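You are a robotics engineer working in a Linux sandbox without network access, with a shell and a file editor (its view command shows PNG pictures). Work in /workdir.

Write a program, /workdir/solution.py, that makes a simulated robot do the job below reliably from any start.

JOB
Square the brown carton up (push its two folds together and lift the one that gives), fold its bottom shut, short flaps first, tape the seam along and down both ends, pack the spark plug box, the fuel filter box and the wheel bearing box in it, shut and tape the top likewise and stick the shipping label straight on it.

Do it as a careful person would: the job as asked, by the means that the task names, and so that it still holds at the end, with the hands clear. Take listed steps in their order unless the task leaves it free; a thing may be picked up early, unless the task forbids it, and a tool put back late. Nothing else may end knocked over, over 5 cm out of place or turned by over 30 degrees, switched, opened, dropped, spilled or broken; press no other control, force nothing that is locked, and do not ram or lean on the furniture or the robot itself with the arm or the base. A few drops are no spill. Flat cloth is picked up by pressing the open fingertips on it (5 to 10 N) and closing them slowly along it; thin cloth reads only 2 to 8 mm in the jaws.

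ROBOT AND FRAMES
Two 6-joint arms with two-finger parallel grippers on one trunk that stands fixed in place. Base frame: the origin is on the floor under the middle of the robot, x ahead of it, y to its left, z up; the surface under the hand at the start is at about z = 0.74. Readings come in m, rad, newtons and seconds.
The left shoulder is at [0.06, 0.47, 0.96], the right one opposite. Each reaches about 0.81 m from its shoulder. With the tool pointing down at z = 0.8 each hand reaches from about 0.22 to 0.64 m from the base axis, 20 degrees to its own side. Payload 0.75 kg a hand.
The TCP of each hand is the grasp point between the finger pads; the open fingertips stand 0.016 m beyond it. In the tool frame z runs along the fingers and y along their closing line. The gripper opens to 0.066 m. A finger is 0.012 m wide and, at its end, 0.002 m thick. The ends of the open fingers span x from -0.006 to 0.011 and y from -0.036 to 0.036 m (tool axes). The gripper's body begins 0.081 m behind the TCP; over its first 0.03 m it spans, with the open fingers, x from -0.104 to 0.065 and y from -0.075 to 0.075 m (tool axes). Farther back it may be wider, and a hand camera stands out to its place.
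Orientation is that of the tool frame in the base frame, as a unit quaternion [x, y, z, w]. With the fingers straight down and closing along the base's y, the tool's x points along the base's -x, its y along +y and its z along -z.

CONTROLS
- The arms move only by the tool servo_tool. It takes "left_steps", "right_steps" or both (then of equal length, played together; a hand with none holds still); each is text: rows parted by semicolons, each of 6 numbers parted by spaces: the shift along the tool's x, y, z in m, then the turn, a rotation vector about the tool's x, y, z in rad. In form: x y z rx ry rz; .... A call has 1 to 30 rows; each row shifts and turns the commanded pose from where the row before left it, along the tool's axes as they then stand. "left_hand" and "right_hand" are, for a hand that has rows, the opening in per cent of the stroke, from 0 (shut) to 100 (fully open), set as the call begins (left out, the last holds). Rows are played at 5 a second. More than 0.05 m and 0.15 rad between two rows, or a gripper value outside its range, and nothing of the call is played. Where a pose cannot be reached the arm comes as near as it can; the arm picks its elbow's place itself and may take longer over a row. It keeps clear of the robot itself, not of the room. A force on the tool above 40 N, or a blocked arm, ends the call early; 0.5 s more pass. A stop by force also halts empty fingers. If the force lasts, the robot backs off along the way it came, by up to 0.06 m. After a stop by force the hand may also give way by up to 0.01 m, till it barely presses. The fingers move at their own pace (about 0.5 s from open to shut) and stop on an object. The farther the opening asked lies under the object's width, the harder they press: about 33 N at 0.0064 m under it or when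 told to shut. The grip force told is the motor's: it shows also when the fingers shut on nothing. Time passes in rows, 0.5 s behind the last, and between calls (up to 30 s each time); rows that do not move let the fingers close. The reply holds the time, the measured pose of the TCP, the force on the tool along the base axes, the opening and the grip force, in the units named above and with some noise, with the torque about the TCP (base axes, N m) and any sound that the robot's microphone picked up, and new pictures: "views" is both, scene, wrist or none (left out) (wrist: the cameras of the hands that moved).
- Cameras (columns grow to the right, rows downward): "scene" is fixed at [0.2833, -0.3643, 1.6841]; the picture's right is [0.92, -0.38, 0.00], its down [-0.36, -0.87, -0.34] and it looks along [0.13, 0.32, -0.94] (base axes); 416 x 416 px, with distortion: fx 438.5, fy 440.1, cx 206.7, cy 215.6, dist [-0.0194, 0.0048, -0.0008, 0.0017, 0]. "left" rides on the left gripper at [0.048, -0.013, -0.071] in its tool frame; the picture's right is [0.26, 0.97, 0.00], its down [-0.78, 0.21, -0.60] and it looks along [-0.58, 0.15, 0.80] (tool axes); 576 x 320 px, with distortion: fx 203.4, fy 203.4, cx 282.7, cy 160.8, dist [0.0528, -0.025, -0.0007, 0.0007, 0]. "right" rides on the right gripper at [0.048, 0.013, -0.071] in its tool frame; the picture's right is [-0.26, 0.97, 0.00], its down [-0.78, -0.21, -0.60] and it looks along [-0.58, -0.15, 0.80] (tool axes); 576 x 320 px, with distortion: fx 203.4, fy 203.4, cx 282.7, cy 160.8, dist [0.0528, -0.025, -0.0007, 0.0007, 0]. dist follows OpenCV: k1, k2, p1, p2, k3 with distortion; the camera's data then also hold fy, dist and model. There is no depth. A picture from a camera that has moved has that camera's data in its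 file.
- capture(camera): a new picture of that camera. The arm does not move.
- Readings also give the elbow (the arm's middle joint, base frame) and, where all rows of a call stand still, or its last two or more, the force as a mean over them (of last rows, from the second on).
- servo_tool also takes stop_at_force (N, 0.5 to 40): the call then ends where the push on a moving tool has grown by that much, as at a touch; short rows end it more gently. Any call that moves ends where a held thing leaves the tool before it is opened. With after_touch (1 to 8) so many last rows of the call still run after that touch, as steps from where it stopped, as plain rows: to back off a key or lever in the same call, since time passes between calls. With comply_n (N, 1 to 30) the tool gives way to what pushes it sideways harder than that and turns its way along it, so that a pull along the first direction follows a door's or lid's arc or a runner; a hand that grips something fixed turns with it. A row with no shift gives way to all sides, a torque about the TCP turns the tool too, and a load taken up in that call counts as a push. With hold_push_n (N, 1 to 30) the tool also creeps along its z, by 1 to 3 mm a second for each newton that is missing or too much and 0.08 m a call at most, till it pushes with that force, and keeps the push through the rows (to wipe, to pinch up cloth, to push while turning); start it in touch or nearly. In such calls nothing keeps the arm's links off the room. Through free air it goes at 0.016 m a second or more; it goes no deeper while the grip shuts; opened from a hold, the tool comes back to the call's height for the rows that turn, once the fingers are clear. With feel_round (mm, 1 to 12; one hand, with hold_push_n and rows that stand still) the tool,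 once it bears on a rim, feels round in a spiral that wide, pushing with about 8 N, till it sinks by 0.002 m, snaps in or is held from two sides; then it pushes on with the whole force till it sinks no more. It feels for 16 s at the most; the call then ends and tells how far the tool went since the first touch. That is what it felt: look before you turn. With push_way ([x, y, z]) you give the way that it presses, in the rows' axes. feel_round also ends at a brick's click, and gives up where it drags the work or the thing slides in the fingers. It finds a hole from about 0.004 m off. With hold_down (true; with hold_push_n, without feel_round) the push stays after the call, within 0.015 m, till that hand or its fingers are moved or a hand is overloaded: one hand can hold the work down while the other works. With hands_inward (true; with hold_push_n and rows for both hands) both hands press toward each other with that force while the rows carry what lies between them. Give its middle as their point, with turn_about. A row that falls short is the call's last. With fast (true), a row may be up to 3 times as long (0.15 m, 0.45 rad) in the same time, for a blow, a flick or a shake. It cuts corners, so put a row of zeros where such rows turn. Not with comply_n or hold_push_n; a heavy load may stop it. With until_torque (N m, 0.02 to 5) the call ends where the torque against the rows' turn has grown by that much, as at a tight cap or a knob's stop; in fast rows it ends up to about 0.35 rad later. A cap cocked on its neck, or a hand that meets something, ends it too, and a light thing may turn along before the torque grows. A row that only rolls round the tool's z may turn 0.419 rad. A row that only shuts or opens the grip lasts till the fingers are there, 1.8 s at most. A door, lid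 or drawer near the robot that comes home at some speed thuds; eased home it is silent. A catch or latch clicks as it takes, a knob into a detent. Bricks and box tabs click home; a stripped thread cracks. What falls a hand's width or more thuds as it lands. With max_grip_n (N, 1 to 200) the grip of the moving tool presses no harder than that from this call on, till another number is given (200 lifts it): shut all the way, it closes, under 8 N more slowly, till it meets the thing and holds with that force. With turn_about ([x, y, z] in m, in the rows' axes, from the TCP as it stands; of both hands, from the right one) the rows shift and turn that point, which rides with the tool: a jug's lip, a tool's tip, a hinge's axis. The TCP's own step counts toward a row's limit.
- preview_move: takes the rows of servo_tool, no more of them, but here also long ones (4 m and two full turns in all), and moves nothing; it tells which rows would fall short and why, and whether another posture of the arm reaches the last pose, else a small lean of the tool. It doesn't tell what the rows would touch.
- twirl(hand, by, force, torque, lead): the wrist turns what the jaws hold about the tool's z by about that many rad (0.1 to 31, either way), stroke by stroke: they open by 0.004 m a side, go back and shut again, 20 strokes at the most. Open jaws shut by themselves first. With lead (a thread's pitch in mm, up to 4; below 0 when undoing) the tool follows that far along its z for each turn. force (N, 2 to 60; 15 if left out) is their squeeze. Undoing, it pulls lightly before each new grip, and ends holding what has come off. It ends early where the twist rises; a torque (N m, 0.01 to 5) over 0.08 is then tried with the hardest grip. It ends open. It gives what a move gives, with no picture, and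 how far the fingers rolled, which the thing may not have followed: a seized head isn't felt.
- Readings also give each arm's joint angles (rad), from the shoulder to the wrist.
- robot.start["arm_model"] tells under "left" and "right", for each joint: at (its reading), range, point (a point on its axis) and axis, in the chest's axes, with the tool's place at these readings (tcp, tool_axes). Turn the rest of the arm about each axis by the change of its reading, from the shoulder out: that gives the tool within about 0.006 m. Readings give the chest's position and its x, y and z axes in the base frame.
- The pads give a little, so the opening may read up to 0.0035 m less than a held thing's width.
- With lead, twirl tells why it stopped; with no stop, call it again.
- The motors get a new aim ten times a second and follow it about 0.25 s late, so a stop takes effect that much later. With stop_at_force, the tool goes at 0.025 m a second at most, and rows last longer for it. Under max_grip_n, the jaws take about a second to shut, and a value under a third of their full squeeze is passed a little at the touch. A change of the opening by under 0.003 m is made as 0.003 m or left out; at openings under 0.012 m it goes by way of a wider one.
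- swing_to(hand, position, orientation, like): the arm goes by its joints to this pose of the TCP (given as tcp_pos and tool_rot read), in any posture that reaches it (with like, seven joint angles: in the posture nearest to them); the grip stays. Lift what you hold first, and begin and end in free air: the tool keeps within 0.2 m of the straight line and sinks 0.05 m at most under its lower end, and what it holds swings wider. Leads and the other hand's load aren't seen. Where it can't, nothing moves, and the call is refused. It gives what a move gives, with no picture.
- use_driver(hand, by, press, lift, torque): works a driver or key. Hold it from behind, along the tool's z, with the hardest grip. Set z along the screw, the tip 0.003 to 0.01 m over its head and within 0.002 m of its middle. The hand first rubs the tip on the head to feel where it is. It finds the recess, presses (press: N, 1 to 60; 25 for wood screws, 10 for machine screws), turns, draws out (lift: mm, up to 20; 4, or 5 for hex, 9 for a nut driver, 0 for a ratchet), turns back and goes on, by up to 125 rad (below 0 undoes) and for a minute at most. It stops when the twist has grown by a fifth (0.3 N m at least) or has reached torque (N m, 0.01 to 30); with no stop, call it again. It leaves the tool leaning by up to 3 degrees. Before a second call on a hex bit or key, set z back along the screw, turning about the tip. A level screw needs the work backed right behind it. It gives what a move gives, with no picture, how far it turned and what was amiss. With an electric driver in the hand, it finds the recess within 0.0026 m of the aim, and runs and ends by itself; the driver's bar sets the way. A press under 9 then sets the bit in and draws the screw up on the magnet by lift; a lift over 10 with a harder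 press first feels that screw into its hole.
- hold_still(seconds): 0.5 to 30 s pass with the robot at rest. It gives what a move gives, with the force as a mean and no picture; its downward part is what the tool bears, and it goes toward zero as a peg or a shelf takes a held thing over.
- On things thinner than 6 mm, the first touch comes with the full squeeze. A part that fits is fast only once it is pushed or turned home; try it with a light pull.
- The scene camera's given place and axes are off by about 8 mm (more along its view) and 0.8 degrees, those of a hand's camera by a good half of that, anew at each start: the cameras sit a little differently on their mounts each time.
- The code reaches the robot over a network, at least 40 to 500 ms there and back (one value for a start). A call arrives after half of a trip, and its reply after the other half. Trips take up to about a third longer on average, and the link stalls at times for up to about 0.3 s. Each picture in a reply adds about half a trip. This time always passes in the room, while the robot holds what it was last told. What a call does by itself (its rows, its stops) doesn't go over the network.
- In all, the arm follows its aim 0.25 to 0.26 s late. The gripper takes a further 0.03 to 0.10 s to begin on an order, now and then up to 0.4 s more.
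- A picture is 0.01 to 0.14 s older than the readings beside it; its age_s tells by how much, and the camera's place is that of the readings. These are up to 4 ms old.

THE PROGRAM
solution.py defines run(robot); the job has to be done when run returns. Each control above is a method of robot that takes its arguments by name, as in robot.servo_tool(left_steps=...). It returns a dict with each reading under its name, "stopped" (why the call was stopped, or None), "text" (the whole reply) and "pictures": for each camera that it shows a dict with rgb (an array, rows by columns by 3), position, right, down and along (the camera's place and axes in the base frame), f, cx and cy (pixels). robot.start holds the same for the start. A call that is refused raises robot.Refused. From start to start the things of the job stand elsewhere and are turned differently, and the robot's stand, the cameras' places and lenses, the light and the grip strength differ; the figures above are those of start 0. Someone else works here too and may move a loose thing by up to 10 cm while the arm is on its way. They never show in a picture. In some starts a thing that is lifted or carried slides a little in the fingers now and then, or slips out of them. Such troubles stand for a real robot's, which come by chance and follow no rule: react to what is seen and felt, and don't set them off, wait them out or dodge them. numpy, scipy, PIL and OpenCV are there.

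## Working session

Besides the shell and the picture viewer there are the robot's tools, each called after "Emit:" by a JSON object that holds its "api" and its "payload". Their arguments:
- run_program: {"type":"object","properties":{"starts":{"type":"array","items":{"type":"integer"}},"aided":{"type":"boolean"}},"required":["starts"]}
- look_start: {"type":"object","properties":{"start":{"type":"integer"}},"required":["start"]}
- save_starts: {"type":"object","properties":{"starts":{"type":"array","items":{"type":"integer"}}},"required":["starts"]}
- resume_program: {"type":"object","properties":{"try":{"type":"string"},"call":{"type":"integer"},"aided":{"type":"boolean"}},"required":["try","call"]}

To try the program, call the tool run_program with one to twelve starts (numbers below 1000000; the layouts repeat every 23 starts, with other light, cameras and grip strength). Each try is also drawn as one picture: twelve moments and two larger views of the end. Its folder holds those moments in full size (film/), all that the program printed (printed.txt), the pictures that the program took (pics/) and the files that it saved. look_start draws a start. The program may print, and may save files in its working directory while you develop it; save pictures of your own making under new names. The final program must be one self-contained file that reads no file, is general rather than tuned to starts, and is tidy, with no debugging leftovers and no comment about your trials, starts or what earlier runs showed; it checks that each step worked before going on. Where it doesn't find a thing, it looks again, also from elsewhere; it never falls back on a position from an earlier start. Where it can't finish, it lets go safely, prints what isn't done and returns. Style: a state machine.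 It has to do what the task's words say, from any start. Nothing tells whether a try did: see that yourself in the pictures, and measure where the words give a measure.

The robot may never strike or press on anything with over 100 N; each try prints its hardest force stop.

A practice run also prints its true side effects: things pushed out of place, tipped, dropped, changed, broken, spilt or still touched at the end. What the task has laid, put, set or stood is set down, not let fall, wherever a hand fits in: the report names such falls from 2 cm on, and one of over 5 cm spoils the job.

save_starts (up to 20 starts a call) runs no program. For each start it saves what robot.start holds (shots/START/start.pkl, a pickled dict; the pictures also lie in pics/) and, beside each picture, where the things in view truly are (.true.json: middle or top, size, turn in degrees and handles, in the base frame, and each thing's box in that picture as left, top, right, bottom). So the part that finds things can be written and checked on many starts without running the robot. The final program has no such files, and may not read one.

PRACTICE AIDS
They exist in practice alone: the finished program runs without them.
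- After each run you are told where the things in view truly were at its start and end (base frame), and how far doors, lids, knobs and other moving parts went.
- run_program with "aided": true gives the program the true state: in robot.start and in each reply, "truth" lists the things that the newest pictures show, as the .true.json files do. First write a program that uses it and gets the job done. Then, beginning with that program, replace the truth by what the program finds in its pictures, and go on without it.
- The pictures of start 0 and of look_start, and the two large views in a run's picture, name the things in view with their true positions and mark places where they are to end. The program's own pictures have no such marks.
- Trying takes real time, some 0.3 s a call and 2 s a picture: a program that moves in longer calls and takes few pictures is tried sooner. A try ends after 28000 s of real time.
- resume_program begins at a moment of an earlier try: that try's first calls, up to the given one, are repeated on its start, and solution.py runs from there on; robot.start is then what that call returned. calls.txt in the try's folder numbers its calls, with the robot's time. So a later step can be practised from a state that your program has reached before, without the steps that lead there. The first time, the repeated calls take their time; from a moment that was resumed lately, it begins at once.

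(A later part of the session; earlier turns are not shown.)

```bash
cd /workdir; cat src/p1_core.py
```

```text
import itertools
import math
from collections import Counter
from contextlib import suppress
from functools import cached_property, lru_cache

import cv2
import numpy as np
from scipy.interpolate import make_interp_spline
from scipy.spatial.distance import cdist
from scipy.spatial.transform import Rotation

DEG = math.pi / 180
X, Y, Z = np.eye(3)
DOWN = np.diag([-1.0, 1.0, -1.0])
TABLE = 0.74
BOARD_TOP = TABLE + 0.006
TIP = 0.016                      # fingertips beyond the TCP
STROKE = 0.066
UNCLEAR, MAT, TAN, RED, GREEN, BLUE, ORANGE, WHITE = range(8)      # colours; MAT is that of the table


class Trouble(Exception):
    """A step did not work out."""


class Lost(Trouble):
    """What the fingers held has left them."""


# ---------------------------------------------------------------- geometry

def vec(*a):
    return np.array(a, float)


def unit(v):
    v = np.asarray(v, float)
    return v / np.linalg.norm(v)


def wrap(a, period=2 * math.pi):
    return (a + period / 2) % period - period / 2


def turn(v):
    """Rotation matrix of a rotation vector."""
    return cv2.Rodrigues(np.asarray(v, float).copy())[0]


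def rotvec(R):
    return Rotation.from_matrix(R).as_rotvec()


def rx(a):
    c, s = math.cos(a), math.sin(a)
    return np.array([[1, 0, 0], [0, c, -s], [0, s, c]])


def ry(a):
    c, s = math.cos(a), math.sin(a)
    return np.array([[c, 0, s], [0, 1, 0], [-s, 0, c]])


def rz(a):
    c, s = math.cos(a), math.sin(a)
    return np.array([[c, -s, 0], [s, c, 0], [0, 0, 1]])


def aim(z, x):
    """Rotation whose z is given and whose x lies as near to the given one as it can."""
    z = unit(z)
    x = unit(x - z * (z @ x))
    return np.column_stack([x, np.cross(z, x), z])


class Pose:
    def __init__(self, p=(0, 0, 0), R=None):
        self.p = np.array(p, float)
        self.R = np.eye(3) if R is None else np.array(R, float)

    def __matmul__(self, other):
        if isinstance(other, Pose):
            return Pose(self.p + self.R @ other.p, self.R @ other.R)
        return np.asarray(other, float) @ self.R.T + self.p

    def inv(self):
        return Pose(-self.R.T @ self.p, self.R.T)

    def shifted(self, d):
        return Pose(self.p + d, self.R)

    def back(self, d):
        return self.shifted(-d * self.R[:, 2])

    def toward(self, other, t):
        return Pose(self.p + t * (other.p - self.p), self.R @ turn(t * rotvec(self.R.T @ other.R)))

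    def gap(self, other):
        return np.linalg.norm(other.p - self.p), np.linalg.norm(rotvec(self.R.T @ other.R))

    @property
    def yaw(self):
        return math.atan2(self.R[1, 0], self.R[0, 0])


def nudge(v):
    return Pose(v[:3], turn(v[3:6]))


def flat(x, y, yaw, z=0.0):
    return Pose((x, y, z), rz(yaw))


def tip_at(p, R):
    """Pose of the TCP that puts the middle of the fingertips at p."""
    return Pose(p, R).back(TIP)


def lattice(low, high, step=0.02):
    axes = [np.linspace(a, b, math.ceil((b - a) / step) + 1) for a, b in zip(low, high)]
    return np.stack(np.meshgrid(*axes, indexing="ij"), -1).reshape(-1, 3)


def finger_points(width):
    """Points on the edges of both fingers, in the tool frame."""
    return np.array([(x, side * (width / 2 + y), TIP - 0.071 * t)
                     for t in np.linspace(0, 1, 8) for side in (1, -1)
                     for x in (-0.002 - 0.022 * t, 0.010 + 0.02 * t) for y in (0, 0.002 + 0.025 * t)])


HAND_BODY = np.vstack([lattice((-0.03, -0.075, -0.105), (0.03, 0.075, -0.075)),
                       lattice((0.04, -0.027, -0.09), (0.064, 0.027, -0.066)),
                       lattice((-0.11, -0.022, -0.14), (-0.06, 0.022, -0.09)),
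                       lattice((-0.033, -0.033, -0.23), (0.033, 0.033, -0.105), 0.033)])


# ---------------------------------------------------------------- arms

class Arm:
    """Kinematics of one arm, with the errors that the survey finds in its readings."""

    LIMITS = np.array([[-3.054, 3.054], [-1.815, 1.2217], [0.45, 3.106],
                       [-3.054, 3.054], [-1.83, 2.199], [-3.054, 3.054]])
    UPPER, FORE, HAND = vec(0.0596, 0, 0.3), 0.3, 0.1998
    SOFTNESS = vec(0.38, 0.205, 0.17, 0.68, 0.3, 3.5) * DEG        # per N m
    push = np.zeros(3)                                             # force that is to be exerted ...
    probe = TIP * Z                                                # ... by this point of the tool frame
    load = (0.0, np.zeros(3))                                      # mass and centre of what the hand carries

    def __init__(self, name):
        self.name = name
        self.side = 1 if name == "left" else -1
        self.shoulder = vec(0.06, 0.47 * self.side, 0.96)
        self.errors = np.zeros(18)        # joint zeros, place of the base, seat of the camera
        self.q = self.goal = self.sent = None
        self.width = STROKE
        self.drift = np.zeros(6)          # what the model of sag and friction misses
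        self.slack = np.zeros(6)          # side of its friction that each joint rests on
        self.seat = None                  # pose of the hand's camera in the tool frame
        self.held = None                  # the thing in the fingers

    def chain(self, q):
        """Nominal tool pose, and a point and the direction of each joint's axis."""
        s = -self.side
        R0 = rz(s * q[0])
        R1 = R0 @ ry(q[1])
        R2 = R1 @ ry(q[2])
        R3 = R2 @ rz(s * q[3])
        R4 = R3 @ ry(q[4])
        elbow = self.shoulder + R1 @ self.UPPER
        wrist = elbow + R2[:, 2] * self.FORE
        tool = Pose(wrist + R4[:, 2] * self.HAND, R4 @ rz(s * q[5]))
        points = np.array([self.shoulder, self.shoulder, elbow, wrist, wrist, wrist])
        axes = np.array([s * Z, R0[:, 1], R0[:, 1], s * R2[:, 2], R3[:, 1], s * R4[:, 2]])
        return tool, points, axes

    def base(self, errors):
        R = turn(errors[9:12])
        return Pose(self.shoulder + errors[6:9] - R @ self.shoulder, R)

    def fk(self, q, errors=None):
        errors = self.errors if errors is None else errors
        return self.base(errors) @ self.chain(q + errors[:6])[0]

    @property
    def wrist(self):
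        """The way that the wrist is bent: 1 or -1."""
        return 1 if self.goal is None or self.goal[4] > 0 else -1

    def ik(self, pose, wrist=None):
        """Joint readings that put the tool at the pose, or None."""
        q = self.solve(self.base(self.errors).inv() @ pose, wrist or self.wrist)
        return None if q is None else q - self.errors[:6]

    def solve(self, pose, wrist):
        s = -self.side
        w = pose.p - pose.R[:, 2] * self.HAND - self.shoulder
        upper, crook = np.linalg.norm(self.UPPER), math.atan2(self.UPPER[0], self.UPPER[2])
        c = (w @ w - upper ** 2 - self.FORE ** 2) / (2 * upper * self.FORE)
        if abs(c) > 1:
            return None
        bend, swing = math.acos(c), math.atan2(w[1], w[0])
        lean = (math.atan2(math.hypot(w[0], w[1]), w[2]) - crook
                - math.atan2(self.FORE * math.sin(bend), upper + self.FORE * c))
        M = (rz(swing) @ ry(lean + bend + crook)).T @ pose.R
        return vec(s * swing, lean, bend + crook, s * math.atan2(wrist * M[1, 2], wrist * M[0, 2]),
                   wrist * math.acos(min(1.0, max(-1.0, M[2, 2]))), s * math.atan2(wrist * M[2, 1], -wrist * M[2, 0]))

    def room(self, pose, wrist=None):
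        """Angle left before the nearest joint stop or a straight wrist; below 0 if the pose is out of reach."""
        q = self.ik(pose, wrist)
        if q is None:
            return -1.0
        return min(abs(q[4]) - 0.12, *(q - self.LIMITS[:, 0]), *(self.LIMITS[:, 1] - q))

    def posture(self, pose, wrist):
        if self.room(pose, wrist) < 0:
            raise Trouble(f"the {self.name} arm cannot reach {pose.p.round(3)}")
        return self.ik(pose, wrist)

    def bulk(self, q, width=None):
        """Points on the hand and its load, then on the axis of the forearm, with the radius at each."""
        tool, joints, _ = self.chain(q + self.errors[:6])
        hand = np.vstack([HAND_BODY, finger_points(self.width if width is None else width)]
                         + ([self.held.hold @ self.held.cloud] if self.held else []))
        points = self.base(self.errors) @ np.vstack([tool @ hand, np.linspace(joints[2], joints[3], 10)])
        return points, np.r_[np.zeros(len(hand)), 0.062, 0.058, 0.045, np.full(7, 0.035)]

    def give(self, q):
        """Sag and friction band of each joint, in rad."""
        tool, points, axes = self.chain(q)
        elbow, wrist = points[2], points[3]
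        load = np.zeros(6)
        for mass, centre, borne in ((0.8, 0.3 * self.shoulder + 0.7 * elbow, 2),
                                    (0.73, 0.38 * elbow + 0.62 * wrist, 3),
                                    (0.72, wrist + tool.R @ vec(-0.01, 0, 0.069), 6)):
            moments = np.cross(centre - points[:borne], -9.81 * mass * Z)
            load[:borne] += (moments * axes[:borne]).sum(1)
        sag = vec(0, 0.205, 0.103, 0.8, 0.7, 0) * DEG * load
        for point, force in ((self.probe, self.push), (self.load[1], 9.81 * self.load[0] * Z)):
            moments = -(np.cross(tool @ point - points, force) * axes).sum(1)
            sag, load = sag + self.SOFTNESS * moments, load + moments
        return sag, vec(0.18, 0.68 + 0.07 * abs(load[1]) + 0.05 * max(0, load[1] - 8), 0.5, 0.17, 0.3, 0.27) * DEG

    def command(self, q):
        """Nominal pose to ask for, so that the joints come to rest at q."""
        self.slack = np.clip(self.slack + (q - self.goal) / (0.25 * DEG), -1, 1)
        self.goal = q
        sag, band = self.give(q)
        return self.chain(q - sag + band * self.slack + self.drift)[0]

    @property
    def pose(self):
        return self.fk(self.q)

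    @property
    def target(self):
        return self.fk(self.goal)

    @property
    def miss(self):
        return self.pose.gap(self.target)[0]


# ---------------------------------------------------------------- cameras

class View:
    """One picture with the pose of its camera."""

    def __init__(self, picture, arm=None, cast=(0, 0, 0)):
        self.rgb = np.asarray(picture["rgb"])
        self.cast = cast                  # of brightness, red against green and green against blue, as logarithms
        self.focal = vec(picture["f"], picture.get("fy", picture["f"]))
        self.centre = vec(picture["cx"], picture["cy"])
        self.dist = np.asarray(picture.get("dist", np.zeros(5)), float)
        u, _, v = np.linalg.svd(np.column_stack([picture[k] for k in ("right", "down", "along")]))
        self.told = self.pose = Pose(picture["position"], u @ v)
        self.arm = arm
        if arm is not None:
            self.q, self.width = arm.q.copy(), arm.width
            self.seat = arm.seat = arm.chain(self.q)[0].inv() @ self.told

    def placed(self, errors):
        if self.arm is None:
            return self.told @ nudge(errors)
        return self.arm.fk(self.q, errors) @ self.seat @ nudge(errors[12:])

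    def project(self, points):
        """Pixels of the points; those behind or far beside the camera land outside the picture."""
        local = (np.asarray(points, float).reshape(-1, 3) - self.pose.p) @ self.pose.R
        x, y = (local[:, :2] / np.maximum(local[:, 2:], 1e-4)).T
        r2 = np.minimum(x * x + y * y, 3.0)
        k1, k2, p1, p2, k3 = self.dist
        gain = 1 + r2 * (k1 + r2 * (k2 + r2 * k3))
        uv = np.column_stack([x * gain + 2 * p1 * x * y + p2 * (r2 + 2 * x * x),
                              y * gain + 2 * p2 * x * y + p1 * (r2 + 2 * y * y)])
        uv[local[:, 2] < 0.005] = -1e4
        return np.clip(uv * self.focal + self.centre, -1e4, 1e4)

    def sights(self, uv):
        """Unit rays through the pixels, in the camera's frame."""
        K = np.array([[self.focal[0], 0, self.centre[0]], [0, self.focal[1], self.centre[1]], [0, 0, 1]])
        n = cv2.undistortPoints(np.asarray(uv, float).reshape(-1, 1, 2), K, self.dist).reshape(-1, 2)
        rays = np.column_stack([n, np.ones(len(n))])
        return rays / np.linalg.norm(rays, axis=1, keepdims=True)

    def on_level(self, uv, z):
        rays = self.sights(uv) @ self.pose.R.T
        return self.pose.p + rays * ((z - self.pose.p[2]) / rays[:, 2:])

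    def shows(self, uv, margin=3):
        return ((uv > margin) & (uv < vec(*self.rgb.shape[1::-1]) - margin)).all(-1)

    @cached_property
    def smooth(self):
        return cv2.GaussianBlur(self.rgb.astype(np.float32), (0, 0), 1.0) + 4

    @property
    def tints(self):
        """Logarithms of the brightness and of the ratios of red to green and of green to blue."""
        r, g, b = np.moveaxis(np.log(self.smooth), 2, 0)
        return np.stack([g, r - g, g - b], -1) - np.float32(self.cast)

    @cached_property
    def colours(self):
        light, rg, gb = np.moveaxis(self.tints, 2, 0)
        tests = {RED: (rg > 0.45) & (rg > gb + 0.25), ORANGE: (rg > 0.15) & (gb > 0.75),
                 GREEN: (rg < -0.33) & (gb > 0.15), BLUE: (rg < -0.15) & (gb < -0.25),
                 TAN: (rg > 0.03) & (gb > 0.15), MAT: (rg < -0.075) & (abs(gb - 0.09) < 0.17) & (light > 3.8),
                 WHITE: (abs(rg) < 0.09) & (abs(gb) < 0.14) & (light > 4.85)}
        return (np.select(list(tests.values()), list(tests)) * (light > 3.4)).astype(np.uint8)

    @cached_property
    def slopes(self):
        """Slopes of the three colour channels, along the rows and down the columns."""
        return [cv2.Sobel(np.log(self.smooth + 30), cv2.CV_32F, i, 1 - i) / 8 for i in (1, 0)]


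def pick(image, uv, how=cv2.INTER_LINEAR):
    """What the image holds at the pixels, which come as rows of pixels."""
    uv = uv.astype(np.float32)
    return cv2.remap(image, uv[..., 0], uv[..., 1], how)


# ---------------------------------------------------------------- motion

class Body:
    """Moves the arms along paths of true tool poses and takes pictures."""

    ROW = 0.2

    def __init__(self, robot):
        self.robot = robot
        self.left, self.right = Arm("left"), Arm("right")
        self.arms = {"left": self.left, "right": self.right}
        self.scene_errors = np.zeros(6)
        self.casts = {camera: np.zeros(3) for camera in ("scene", "left", "right")}
        self.heard = []
        self.read(robot.start)
        for arm in self.arms.values():
            self.reset(arm)

    def read(self, reply):
        for line in reply.get("text", "").splitlines():
            if line.startswith("heard:"):
                self.heard += [sound.strip() for sound in line[6:].split(",")]
        for name, arm in self.arms.items():
            if name + "_tcp_pos" not in reply:
                continue
            arm.width = float(reply[name + "_grip_width"])
            arm.force = np.array(reply[name + "_ft_force"], float)
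            arm.q = np.delete(np.array(reply[name + "_joint angles"], float), 2)
        return reply

    def call(self, control, **arguments):
        try:
            return self.read(getattr(self.robot, control)(**arguments))
        except self.robot.Refused as refusal:
            raise Trouble(f"{control} was refused: {refusal}")

    @staticmethod
    def reset(arm):
        arm.drift, arm.slack, arm.push = np.zeros(6), np.zeros(6), np.zeros(3)
        arm.goal = arm.q.copy()
        arm.sent = arm.command(arm.goal)

    def look(self, camera):
        picture = self.call("capture", camera=camera)
        picture = picture["pictures"][camera] if "pictures" in picture else picture
        view = View(picture, self.arms.get(camera), self.casts[camera])
        view.pose = view.placed(self.scene_errors if view.arm is None else view.arm.errors)
        return view

    def swing(self, arm, q):
        """Goes by the joints, in free air. This also fixes where the commanded pose is."""
        arm.goal = arm.q.copy()
        asked = arm.command(q)
        try:
            reply = self.call("swing_to", hand=arm.name, position=asked.p.tolist(),
                              orientation=Rotation.from_matrix(asked.R).as_quat().tolist(),
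                              like=np.insert(q, 2, 0.0).tolist())
        except Trouble:
            self.reset(arm)
            raise
        arm.sent = asked
        self.check(reply, [arm])

    def check(self, reply, arms):
        if reply.get("stopped"):
            for arm in arms:
                self.reset(arm)
            raise (Lost if "left the tool" in reply["stopped"] else Trouble)(f"the move was stopped: {reply['stopped']}")

    def play(self, joints, push=None, **options):
        """Plays rows of joint readings; joints maps each moving arm to its rows, push to its force at their end or at each."""
        count = len(next(iter(joints.values())))
        ramps = {arm: force if np.ndim(force) == 2 else np.linspace(arm.push, force, count + 1)[1:]
                 for arm, force in (push or {}).items()}
        joints = {**{arm: [arm.goal] * count for arm in ramps}, **joints}
        rows = {arm: [] for arm in joints}
        for n, stations in enumerate(zip(*joints.values())):
            steps = {}
            for arm, q in zip(joints, stations):
                if arm in ramps:
                    arm.push = ramps[arm][n]
                asked = arm.command(q)
                steps[arm], arm.sent = arm.sent.inv() @ asked, asked
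            gaps = np.array([Pose().gap(step) for step in steps.values()])
            parts = max(1, math.ceil((gaps / (0.049, 0.148)).max()))
            for arm, step in steps.items():
                spin = rotvec(step.R) / parts
                rows[arm] += [np.r_[turn(-i * spin) @ step.p / parts, spin] for i in range(parts)]
        for first in range(0, len(next(iter(rows.values()))), 30):
            texts = {arm.name + "_steps": "; ".join(" ".join(f"{v:.6f}" for v in row) for row in part[first:first + 30])
                     for arm, part in rows.items()}
            self.check(self.call("servo_tool", views="none", **texts, **options), joints)

    def move(self, paths, speed=0.12, spin=0.5, push=None, **options):
        """Follows straight lines through the poses; paths maps each moving arm to as many of them."""
        paths = {arm: [path] if isinstance(path, Pose) else list(path) for arm, path in paths.items()}
        joints = {arm: [] for arm in paths}
        last = {arm: arm.target for arm in paths}
        arrivals = [0]
        for goals in zip(*paths.values()):
            gaps = [last[arm].gap(goal) for arm, goal in zip(paths, goals)]
            count = max(1, *(math.ceil(max(d / speed, a / spin) / self.ROW - 1e-6) for d, a in gaps))
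            for arm, goal in zip(paths, goals):
                for i in range(1, count + 1):
                    pose = last[arm].toward(goal, i / count)
                    q = arm.ik(pose)
                    if arm.room(pose) < 0 or abs(q - (joints[arm] or [arm.goal])[-1]).max() > 1.0:
                        raise Trouble(f"the {arm.name} arm cannot follow a path near {pose.p.round(3)}")
                    joints[arm].append(q)
                last[arm] = goal
            arrivals.append(arrivals[-1] + count)
        push = {arm: force if np.ndim(force) == 1 else make_interp_spline(arrivals, [arm.push, *force], 1)(
            np.arange(arrivals[-1]) + 1) for arm, force in (push or {}).items()}
        self.play(joints, push, **options)

    def follow(self, arms, grip, stations, **options):
        """Moves through the poses, and exerts the forces, that grip gives for an arm's side and each station."""
        plans = {arm: [grip(arm.side, *station) for station in stations] for arm in arms}
        self.move({arm: [pose for pose, _ in plan] for arm, plan in plans.items()},
                  push={arm: [force for _, force in plan] for arm, plan in plans.items()}, **options)

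    @staticmethod
    def expect(arms, within, trouble):
        """Checks that the hands have got to where they were sent."""
        if any(arm.miss > within for arm in arms):
            raise Trouble(trouble)

    def pause(self, seconds):
        self.call("hold_still", seconds=seconds)

    def sweep(self, routes, **options):
        """Goes straight through joint space; routes maps each moving arm to the postures it passes."""
        for arm in routes:
            arm.drift = np.zeros(6)
        self.play(self.paced(routes), **options)

    def paced(self, routes):
        """As many rows of joint readings for each arm, from where it is through the postures of its route."""
        timed = {}
        for arm, route in routes.items():
            stops = [arm.goal, *np.reshape(route, (-1, 6))]
            fine = np.vstack([arm.goal] + [np.linspace(a, b, 13)[1:] for a, b in zip(stops, stops[1:])])
            poses = [arm.fk(q) for q in fine]
            gaps = np.column_stack([[a.gap(b) for a, b in zip(poses, poses[1:])], abs(np.diff(fine, axis=0)).max(1)])
            paces = (0.14, 0.5, 0.9) if arm.held else (0.22, 0.68, 1.2)
            timed[arm] = np.r_[0, np.cumsum((gaps / paces).max(1) + 1e-6)], fine
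        count = math.ceil(max(times[-1] for times, _ in timed.values()) / self.ROW)
        return {arm: make_interp_spline(times, fine, 1)(np.linspace(0, times[-1], count + 1)[1:])
                for arm, (times, fine) in timed.items()}

    def settle(self, *arms, within=0.0015, tries=3):
        """Takes up what sag and friction have left, in free air."""
        self.expect(arms, 0.011, "a hand is held up by something")
        for _ in range(tries):
            off = [arm for arm in arms if arm.miss > within]
            if not off:
                return
            for arm in off:
                miss = arm.goal - arm.q
                far = abs(miss) > 0.12 * DEG
                onward = far & (np.sign(miss) * arm.slack > 0.5)
                arm.drift += np.where(onward, 1.0, 0.6 * far) * miss
                arm.slack = np.where(far, np.sign(miss), arm.slack)
            self.play({arm: [arm.goal] for arm in off})

    def press(self, push, rows=4):
        """Changes the force that the fingertips exert where they are."""
        for arm, force in push.items():
            before, sag = arm.push, arm.give(arm.goal)[0]
            arm.push = force
            arm.slack = np.clip(arm.slack + (sag - arm.give(arm.goal)[0]) / (0.25 * DEG), -1, 1)
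            arm.push = before
        self.play({arm: [arm.goal] * rows for arm in push}, push)

    def grip(self, arm, width, force=200):
        """Sets the opening and waits for the fingers."""
        self.play({arm: [arm.goal] * 3}, max_grip_n=force,
                  **{arm.name + "_hand": float(np.clip(100 * width / STROKE, 0, 100))})
```

```bash
cd /workdir; cat src/p5_cell.py src/p6_grips.py src/p9_machine.py
```

```text
# ---------------------------------------------------------------- free moves and looks

EYES_FAR = ((-0.10, 0.26, 0.22), (0.06, 0.27, 0.22), (-0.2, 0.14, 0.25))
EYES_NEAR = ((-0.07, -0.03, 0.17), (0.03, -0.08, 0.18), (-0.12, 0.06, 0.24))


class Cell(Body):
    """The robot with a model of what stands round it. It plans free moves and keeps track of things."""

    MARGIN = 0.02

    def __init__(self, robot):
        super().__init__(robot)
        self.both = (self.left, self.right)
        self.table = block("table", flat(0.7, 0, 0, TABLE - 0.1), (0.9, 1.6, 0.1))
        self.things = [self.table, block("stand", flat(0, 0, 0, TABLE), (0.34, 1.4, 0.095))]
        self.things += [block("shoulder", Pose(arm.shoulder - (0.03, 0, 0.13)), (0.17, 0.17, 0.2)) for arm in self.both]

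    def obstacles(self, *spared):
        return [solid for thing in self.things if thing not in spared and not thing.hold for solid in thing.solids]

    @staticmethod
    def clearance(arm, postures, solids, width=None):
        """Distance between the arm and the nearest solid, in each posture."""
        bulks = [arm.bulk(q, width) for q in postures]
        points, radii = np.array([bulk[0] for bulk in bulks]), bulks[0][1]
        least = np.full(len(points), 0.1)
        for solid in solids:
            near = (solid.distance(points[:, ::7]) - radii[::7]).min(1) < least + 0.06
            if near.any():
                least[near] = np.minimum(least[near], (solid.distance(points[near]) - radii).min(1))
        return least

    def apart(self, postures):
        """Distance between the two arms in each row; postures maps the arms that move to as many rows."""
        count = len(next(iter(postures.values())))
        gaps = []
        for pair in zip(*(postures.get(arm, [arm.goal] * count) for arm in self.both)):
            (a, ra), (b, rb) = (arm.bulk(q) for arm, q in zip(self.both, pair))
            gaps.append((cdist(a, b) - ra[:, None] - rb).min() if a[:, 1].min() - b[:, 1].max() < 0.1 else 0.1)
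        return np.array(gaps)

    def route(self, arm, goal, alone):
        """Postures that lead the arm to the goal through free air, or None. Alone, it also avoids the other arm."""
        solids = self.obstacles()

        def free(postures):
            gaps = self.clearance(arm, postures, solids)
            return np.minimum(gaps, self.apart({arm: postures}) - 0.015) if alone else gaps

        def ways_out(q):
            pose, wrist = arm.fk(q), 1 if q[4] > 0 else -1
            home = unit((arm.shoulder - pose.p) * (1, 1, 0))
            poses = [pose.back(0.07)] + [pose.shifted(up * Z + out * home) for up, out in
                                         ((0.07, 0), (0.05, 0.07), (0.13, 0.03), (0.12, 0.12), (0.2, 0.08))]
            return [[]] + [[arm.ik(p, wrist)] for p in poses if arm.room(p, wrist) > 0.03]

        needed = min(self.MARGIN, *(free([arm.goal, goal]) - 0.002))
        checked = {}

        def passable(a, b):
            key = a.tobytes() + b.tobytes()
            if key not in checked:
                count = 2 + int(max(abs(b - a).max() / 0.15, abs(b - a)[:3].max() / 0.04))
                checked[key] = free(np.linspace(a, b, count)).min() >= needed
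            return checked[key]

        middles = ([], [REST], [np.r_[REST[:3], goal[3:]]], [np.r_[REST[:3], arm.goal[3:]], np.r_[REST[:3], goal[3:]]])
        routes = [[arm.goal, *a, *m, *b, goal] for a in ways_out(arm.goal) for m in middles for b in ways_out(goal)]
        routes.sort(key=lambda stops: (abs(np.diff(stops, axis=0)) * (3, 3, 3, 1, 1, 1)).max(1).sum() + 0.1 * len(stops))
        return next((stops[1:] for stops in routes if all(map(passable, stops, stops[1:]))), None)

    def travel(self, goals, **options):
        """Brings arms to postures through free air, together where they keep clear of each other."""
        routes = {arm: self.route(arm, q, len(goals) == 1) for arm, q in goals.items()}
        if None in routes.values():
            raise Trouble("no free way was found for an arm")
        if len(goals) > 1:
            gaps = self.apart(self.paced(routes))
            if gaps.min() < min(0.035, gaps[0] - 0.003, gaps[-1] - 0.003):
                self.travel({self.left: REST})
                for arm in (self.right, self.left):
                    self.travel({arm: goals[arm]}, **{k: v for k, v in options.items() if k.startswith(arm.name)})
                return
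        self.sweep(routes, **options)
        for arm, q in goals.items():
            if abs(arm.q - q).max() > 0.2:
                self.swing(arm, q)

    @staticmethod
    def take(arm, thing, hold):
        arm.held, thing.hold = thing, hold

    @staticmethod
    def leave(arm, place):
        arm.held.pose, arm.held.hold = place, None
        arm.held, arm.load, arm.probe = None, Arm.load, Arm.probe

    def anchor(self, *arms):
        for arm in arms:
            arm.drift = np.zeros(6)
            self.swing(arm, arm.goal)

    def vantage(self, arm, eye, target, other):
        """The nearest free posture that puts the hand's camera at the eye and the target above its fingers, or None.

        If the other arm is about to move, other maps it to its goal.
        """
        postures = []
        for roll, wrist in itertools.product(np.arange(0, 360, 20) * DEG, (1, -1)):
            pose = Pose(eye, aim(target - eye, vec(1, 0.01, 0.02)) @ rz(roll) @ rx(-0.25)) @ arm.seat.inv()
            if arm.room(pose, wrist) > 0.15:
                postures.append(arm.ik(pose, wrist))
        postures.sort(key=lambda q: abs(q - arm.goal).max())
        solids = self.obstacles()
        return next((q for q in postures if self.clearance(arm, [q], solids)[0] > 0.035
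                     and self.apart({a: [goal] for a, goal in {**other, arm: q}.items()})[0] > 0.045), None)

    def views(self, *arms):
        """Pictures from the scene camera and from these hands."""
        return [self.look(camera) for camera in ["scene"] + [arm.name for arm in arms]]

    def look_at(self, target, offsets):
        """Pictures of a place; offsets maps arms to where their cameras are to stand from it."""
        goals = {}
        for arm, offset in offsets.items():
            q = self.vantage(arm, target + offset, target, goals)
            if q is not None:
                goals[arm] = q
        if goals:
            self.travel(goals)
        return self.views(*goals)

    def fit(self, thing, views):
        """Fits a thing to the views and tells whether they show it there. If not, it stays as it was thought to be."""
        before = thing.pose, thing.shape
        share, count = refine(thing, views, self.obstacles(thing, self.table), thing.spread, Pose(thing.pose.p))
        if count >= 25 and share > 0.45:
            return True
        thing.pose, thing.shape = before
        return False

    def gauge(self, arm, spread):
        """Looks how the thing in a hand sits between the fingers."""
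        thing = arm.held
        thing.pose = arm.pose @ thing.hold
        refine(thing, [self.look(arm.name)], [], spread, arm.pose.back(-0.01), 12.0)
        thing.hold = arm.pose.inv() @ thing.pose

    def spot(self, thing, views, reach, swing):
        """Searches the views for a thing, round the place where it was thought to be."""
        before = thing.pose
        seek(thing, views, reach, swing)
        if self.fit(thing, views):
            return True
        thing.pose = before
        return False

    def find(self, thing, arms, reach=0.13, swing=0.7):
        """Looks at a thing, from one side after the other until it is found. Returns the views that show it."""
        for x, y, z in EYES_FAR if thing.step > 0.006 else EYES_NEAR:
            views = self.look_at(thing.middle, {arm: (x, y * arm.side, z) for arm in arms})
            if self.fit(thing, views) or self.spot(thing, views, reach, swing):
                return views
        raise Trouble(f"the {thing.name} was not found")

    def approach(self, thing, poses, wrist, watch=(), **options):
        """Brings hands to poses that hang on where a thing is, and follows it if it has been moved meanwhile.

        The cameras of the hands that watch are used as well.
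        """
        for _ in range(4):
            goals = {arm: arm.posture(pose, wrist) for arm, pose in poses().items()}
            self.travel(goals, **options)
            self.anchor(*goals)
            self.settle(*goals)
            before = thing.pose
            if not self.fit(thing, self.views(*goals, *watch)):
                self.find(thing, watch or list(goals))
            elif np.less(before.gap(thing.pose), (0.008, 0.08)).all():
                return
        raise Trouble(f"the {thing.name} is not where it was seen")


# ---------------------------------------------------------------- where the hands go; angles in degrees
# A function that takes a side (1 left, -1 right) gives the tool's pose and the force that it exerts there.

def sin(degrees):
    return math.sin(degrees * DEG)


def cos(degrees):
    return math.cos(degrees * DEG)


def slant(heading, tilt):
    """Fingers that point down and are tilted toward the heading."""
    return rz(heading * DEG) @ ry(-tilt * DEG) @ DOWN


def corner_at(point, R, x=0.004):
    """Tool pose that puts the fingertips at the point; x picks their far edge (-0.002), middle or camera edge (0.01)."""
    return Pose(point - R @ vec(x, 0, TIP), R)


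def resting(point, R, normal=Z):
    """Tool pose whose fingertips rest on a surface at the point."""
    return corner_at(point + normal * (abs(normal @ R) @ (0.006, 0.001, 0)), R)


def fork(side, frame, y, z, tilt, force=0.0, down=0.0):
    """Open fingers that stand against a fold of the carton."""
    pose = corner_at(vec(0, y, max(z, 0.012 * sin(tilt))), slant(-90 * side, tilt), -0.002)
    return frame @ pose, -side * force * frame.R[:, 1] - down * Z


def forks_on_folds(side, frame, opening, rise, crease, left_tilt, right_tilt, force, lift):
    """The tube stands on a crease, is opened so far, and its long lower wall has risen so far from the table."""
    spread, lifted = 0.0025 * sin(opening / 2), opening - rise
    if side > 0:
        return fork(1, frame, crease + 0.22 * cos(rise) + spread, 0.223 * sin(rise) - 0.001 + lift, left_tilt, force,
                    (3 + force / 4) * (rise < 1))
    return fork(-1, frame, crease - 0.148 * cos(lifted) - spread, max(0.154 * sin(lifted) - 0.002 + lift, 0.011),
                right_tilt, force)


def dragging(side, frame, lift=0.0, force=0.0, goal=None):
    """Open fingers on top of the flat carton, which they draw toward the goal."""
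    point = vec(0, side * 0.11, 0.007 + lift)
    draw = unit(goal @ point - frame @ point) if goal else np.zeros(3)
    return frame @ resting(point, slant(-90 * side, 15)), force * (0.4 * draw - Z)


def skew(side, K):
    """How far the right hand stays behind the carton's turn, to spare its reach."""
    return -0.7 * math.atan2(-K.R[0, 1], K.R[1, 1]) if side < 0 else 0.0


def palm(side, K, lean, force=0.0, out=0.0):
    """Fingertips against a long wall; they grip the card only while they point no more than a little downward."""
    normal, above = K.R @ (side * Y), K.R @ ry(lean * DEG) @ Z
    tilt = math.asin(min(sin(25), 0.2 / max(0.01, above[2]))) / DEG
    R = rz(skew(side, K)) @ aim(-(normal * cos(tilt) + above * sin(tilt)), -above)
    return tip_at(K.p + normal * (SIDE + 0.0015 + out + 0.002 * sin(tilt)), R), -force * normal


def splaying(side, K, angle, load=1.0):
    """Shut fingers that bend a long flap outward."""
    radius, tilt = 0.058, np.interp(angle, (30, 115), (33, 18 if side > 0 else 33))
    way, normal = vec(0, side * sin(angle), cos(angle)), vec(0, -side * cos(angle), sin(angle))
    gap = SHEET + (FLAP - radius) * max(0.0, math.tan((tilt + 16 - angle) * DEG))
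    point = vec(0, side * SIDE, LONG_HINGE) + radius * way + gap * normal
    return K @ corner_at(point, slant(-90 * side + skew(side, K) / DEG, tilt), 0.01), -load * 0.25 / radius * K.R @ normal


def folding_short(side, K, angle, load=1.0):
    """Shut fingers that fold a short flap inward: the left hand the far one.

    The hands lean away from each other, and are turned so that the fingers' tapered sides do not shear the carton.
    """
    radius, lean = np.interp(angle, (20, 60, 90, 146), (0.058, 0.041, 0.037, 0.04)), np.interp(angle, (0, 50, 110, 140), (0, 6, 6, 0))
    way, normal = vec(-side * sin(angle), 0, cos(angle)), vec(side * cos(angle), 0, sin(angle))
    gap = SHEET + (FLAP - radius) * math.tan(max(0, 18 - angle) * DEG) + 0.002 * abs(cos(angle))
    point = vec(side * END, 0, SHORT_HINGE) + radius * way + gap * normal
    R = ry(side * lean * DEG) @ slant(-90 * side - 7, np.interp(angle, (20, 120), (28, 11)))
    return K @ corner_at(point, R, 0.01), -load * 0.22 / radius * K.R @ normal


def folding_long(side, K, angle, load=1.0, out=0.0):
    """Shut fingers that fold a long flap inward. At first they slide toward its hinge, which holds the carton down."""
    radius = np.interp(angle, (-65, -18, 10), (0.064, 0.059, 0.056))
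    way, normal = vec(0, -side * sin(angle), cos(angle)), vec(0, side * cos(angle), sin(angle))
    R = slant(-78 - K.yaw / DEG, 45) if side > 0 else slant(57, 50)
    gap = SHEET + (FLAP - radius) * math.tan(max(0, -18 - angle) * DEG)
    point = vec(0.03, side * (SIDE + out), LONG_HINGE) + radius * way + gap * normal
    steep = max(angle, 15)
    push = vec(0, side * cos(steep), sin(steep))
    return K @ resting(point, R, push), -load * 0.25 / radius * K.R @ push


def straddling(K, y=0.0, lift=0.0):
    """The right hand's open fingers across the seam, one on each long flap; the one on the left flap may be lifted."""
    R = slant(57, 50)
    across = unit(np.cross(R[:, 1] * np.sign(R[0, 1]), Z))
    return K @ resting(vec(0.03, y, LID + lift / 2), turn(-across * lift / STROKE) @ R)


def holding_side(K):
    """The right hand's open fingers on the right long flap, clear of the tape."""
    return K @ resting(vec(-0.02, -0.06, LID), slant(72, 50))


GUN_MASS, GUN_CENTRE = 0.38, vec(-0.115, 0.05, 0)
GUN_GRIP = tip_at(vec(-0.19, 0.033, -0.014), DOWN @ rz(math.pi))       # the tool's pose in the gun's frame
ROLLER = 0.012


def about(point, R):
    return Pose(point - R @ point, R)


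def grasping(G):
    """Fingers round the handle of the gun that lies at G, a little rolled to keep the forearm off its stop."""
    return (G @ about(vec(0, 0.033, 0), rx(-10 * DEG)) @ GUN_GRIP).shifted(-0.001 * Z)


def rolled(G, angle, lift=0.0):
    """The gun that lay at G, rolled up onto the rim of its roll, and turned there to spare the wrist."""
    rim, swing = vec(-0.106, 0.113, -0.027), max(0.0, 14 * DEG - G.yaw) * np.clip((angle - 30) / 55, 0, 1)
    return (G @ about(rim, rz(swing) @ rx(-angle * DEG))).shifted(lift * Z)


def gun_over(K, x, z, lean):
    """The gun with its roller across the seam, and its handle leaning from the upright toward the far end."""
    return K @ Pose((x, 0, z), ry(lean * DEG) @ np.column_stack([-Z, -X, Y]))


def taping(hold, K, x, z, lean, forward=0.0, up=0.0):
    """The tool's pose that puts the roller there while it exerts these forces; the wrist's roll gives under them."""
    G, force = gun_over(K, x, z, lean), K.R @ vec(forward, 0, up)
    tool = G @ hold.inv()
    twist = (np.cross(G.p - tool.p, force) + np.cross(G @ GUN_CENTRE - tool.p, 9.81 * GUN_MASS * Z)) @ tool.R[:, 2]
    return tool @ Pose(R=rz(2.5 * DEG * twist)), force


def pinching(B, height, heading, lean, along):
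    """Fingers round the top of a box whose middle is at B."""
    return B @ Pose(R=rz(heading * DEG)) @ corner_at(vec(along, 0, height / 2 - 0.011), slant(0, lean))


def nipping(F, yaw, x, z, y=0.0):
    """Fingers above and below a label whose frame is F, turned by the yaw from its length."""
    return F @ tip_at(vec(x, y, z), ry(22 * DEG) @ rz(yaw * DEG) @ aim(X, Y)) @ Pose(-0.004 * X)


# ---------------------------------------------------------------- the machine

class Machine(Job):
    """Runs the states, and decides where to go on when one of them fails."""

    VISITS = {"place": 9, "find_carton": 6}       # how often a state may be entered for the same piece of work ...
    USUAL_VISITS = 4                              # ... and any other
    # Where to go on with empty hands after a failure. All other states begin again by finding the carton.
    FALLBACKS = {"take_stock": "take_stock", "fetch_box": "fetch_box", "pack": "fetch_box", "return_gun": "check_seam",
                 "fetch_label": "fetch_label", "stick_label": "press_label", "press_label": "press_label", "finish": None}

    def __init__(self, robot):
        super().__init__(robot)
        self.state = "take_stock"
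        self.visits = Counter()
        self.undone = ["shut and tape its bottom", *(f"pack the {name}" for name in SPARES),
                       "shut and tape its top", "stick the label straight on it"]

    def work(self):
        while self.state:
            self.step()
        squaring = ["square the carton up"] * (not isinstance(self.carton, Carton))
        print("Not done: " + "; ".join(squaring + self.undone) + "." if self.undone else "The job is done.")

    def step(self):
        piece = self.state, self.end, len(self.boxes)
        self.attempt = self.visits[piece]
        self.visits[piece] += 1
        if self.attempt >= self.VISITS.get(self.state, self.USUAL_VISITS):
            print(f"Giving up after {self.attempt} tries at {self.state}.")
            self.state = "finish"
        try:
            self.state = getattr(self, self.state)()
        except Trouble as trouble:
            print(f"In {self.state}: {trouble}.")
            self.state = self.recover(trouble)

    def recover(self, trouble):
        """Frees the hands and returns the state to go on with."""
        state, (left, right) = self.state, self.both
        for arm in self.both:
            if arm.held and isinstance(trouble, Lost):
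                self.gun_dropped |= arm.held is self.gun
                self.leave(arm, flat(*(arm.pose @ arm.held.hold).p[:2], arm.held.pose.yaw, arm.held.pose.p[2]))
        holds_down = state in ("fetch_gun", "tape", "return_gun") and right.push.any() and right.miss < 0.009
        for arm in [left] if holds_down and (left.held or state == "fetch_gun") else self.both:
            with suppress(Trouble):
                self.back_off(arm)
        if state == "finish":
            return None
        if left.held or right.held:
            return "return_gun" if left.held else "pack"
        if state == "fetch_gun" and holds_down:
            return state
        if state != "find_carton":
            self.failed = state
        return self.FALLBACKS.get(state, "find_carton")

    def back_off(self, arm):
        """Takes the force off a hand, opens it if it is empty, and draws it back from whatever it touches."""
        arm.drift = np.zeros(6)
        self.play({arm: [arm.q] * 3}, {arm: 0 * Z})
        if arm.held:
            self.move({arm: arm.target.shifted(0.09 * Z)}, speed=0.05)
            return
        self.grip(arm, min(STROKE, arm.width + 0.012))
        self.move({arm: [arm.target.back(0.025), arm.target.back(0.04).shifted(0.07 * Z)]}, speed=0.05)

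    def finish(self):
        """Sets down whatever a hand still holds, and takes both hands away."""
        for arm in self.both:
            with suppress(Trouble):
                if arm.held:
                    drop = (arm.pose @ arm.held.hold @ arm.held.cloud)[:, 2].min() - TABLE
                    self.move({arm: arm.target.shifted(-drop * Z)}, speed=0.025, stop_at_force=20)
            with suppress(Trouble):
                if arm.held or arm.push.any():
                    arm.held, arm.load = None, Arm.load
                    self.back_off(arm)
        self.travel({arm: REST for arm in self.both})


def run(robot):
    Machine(robot).work()
```

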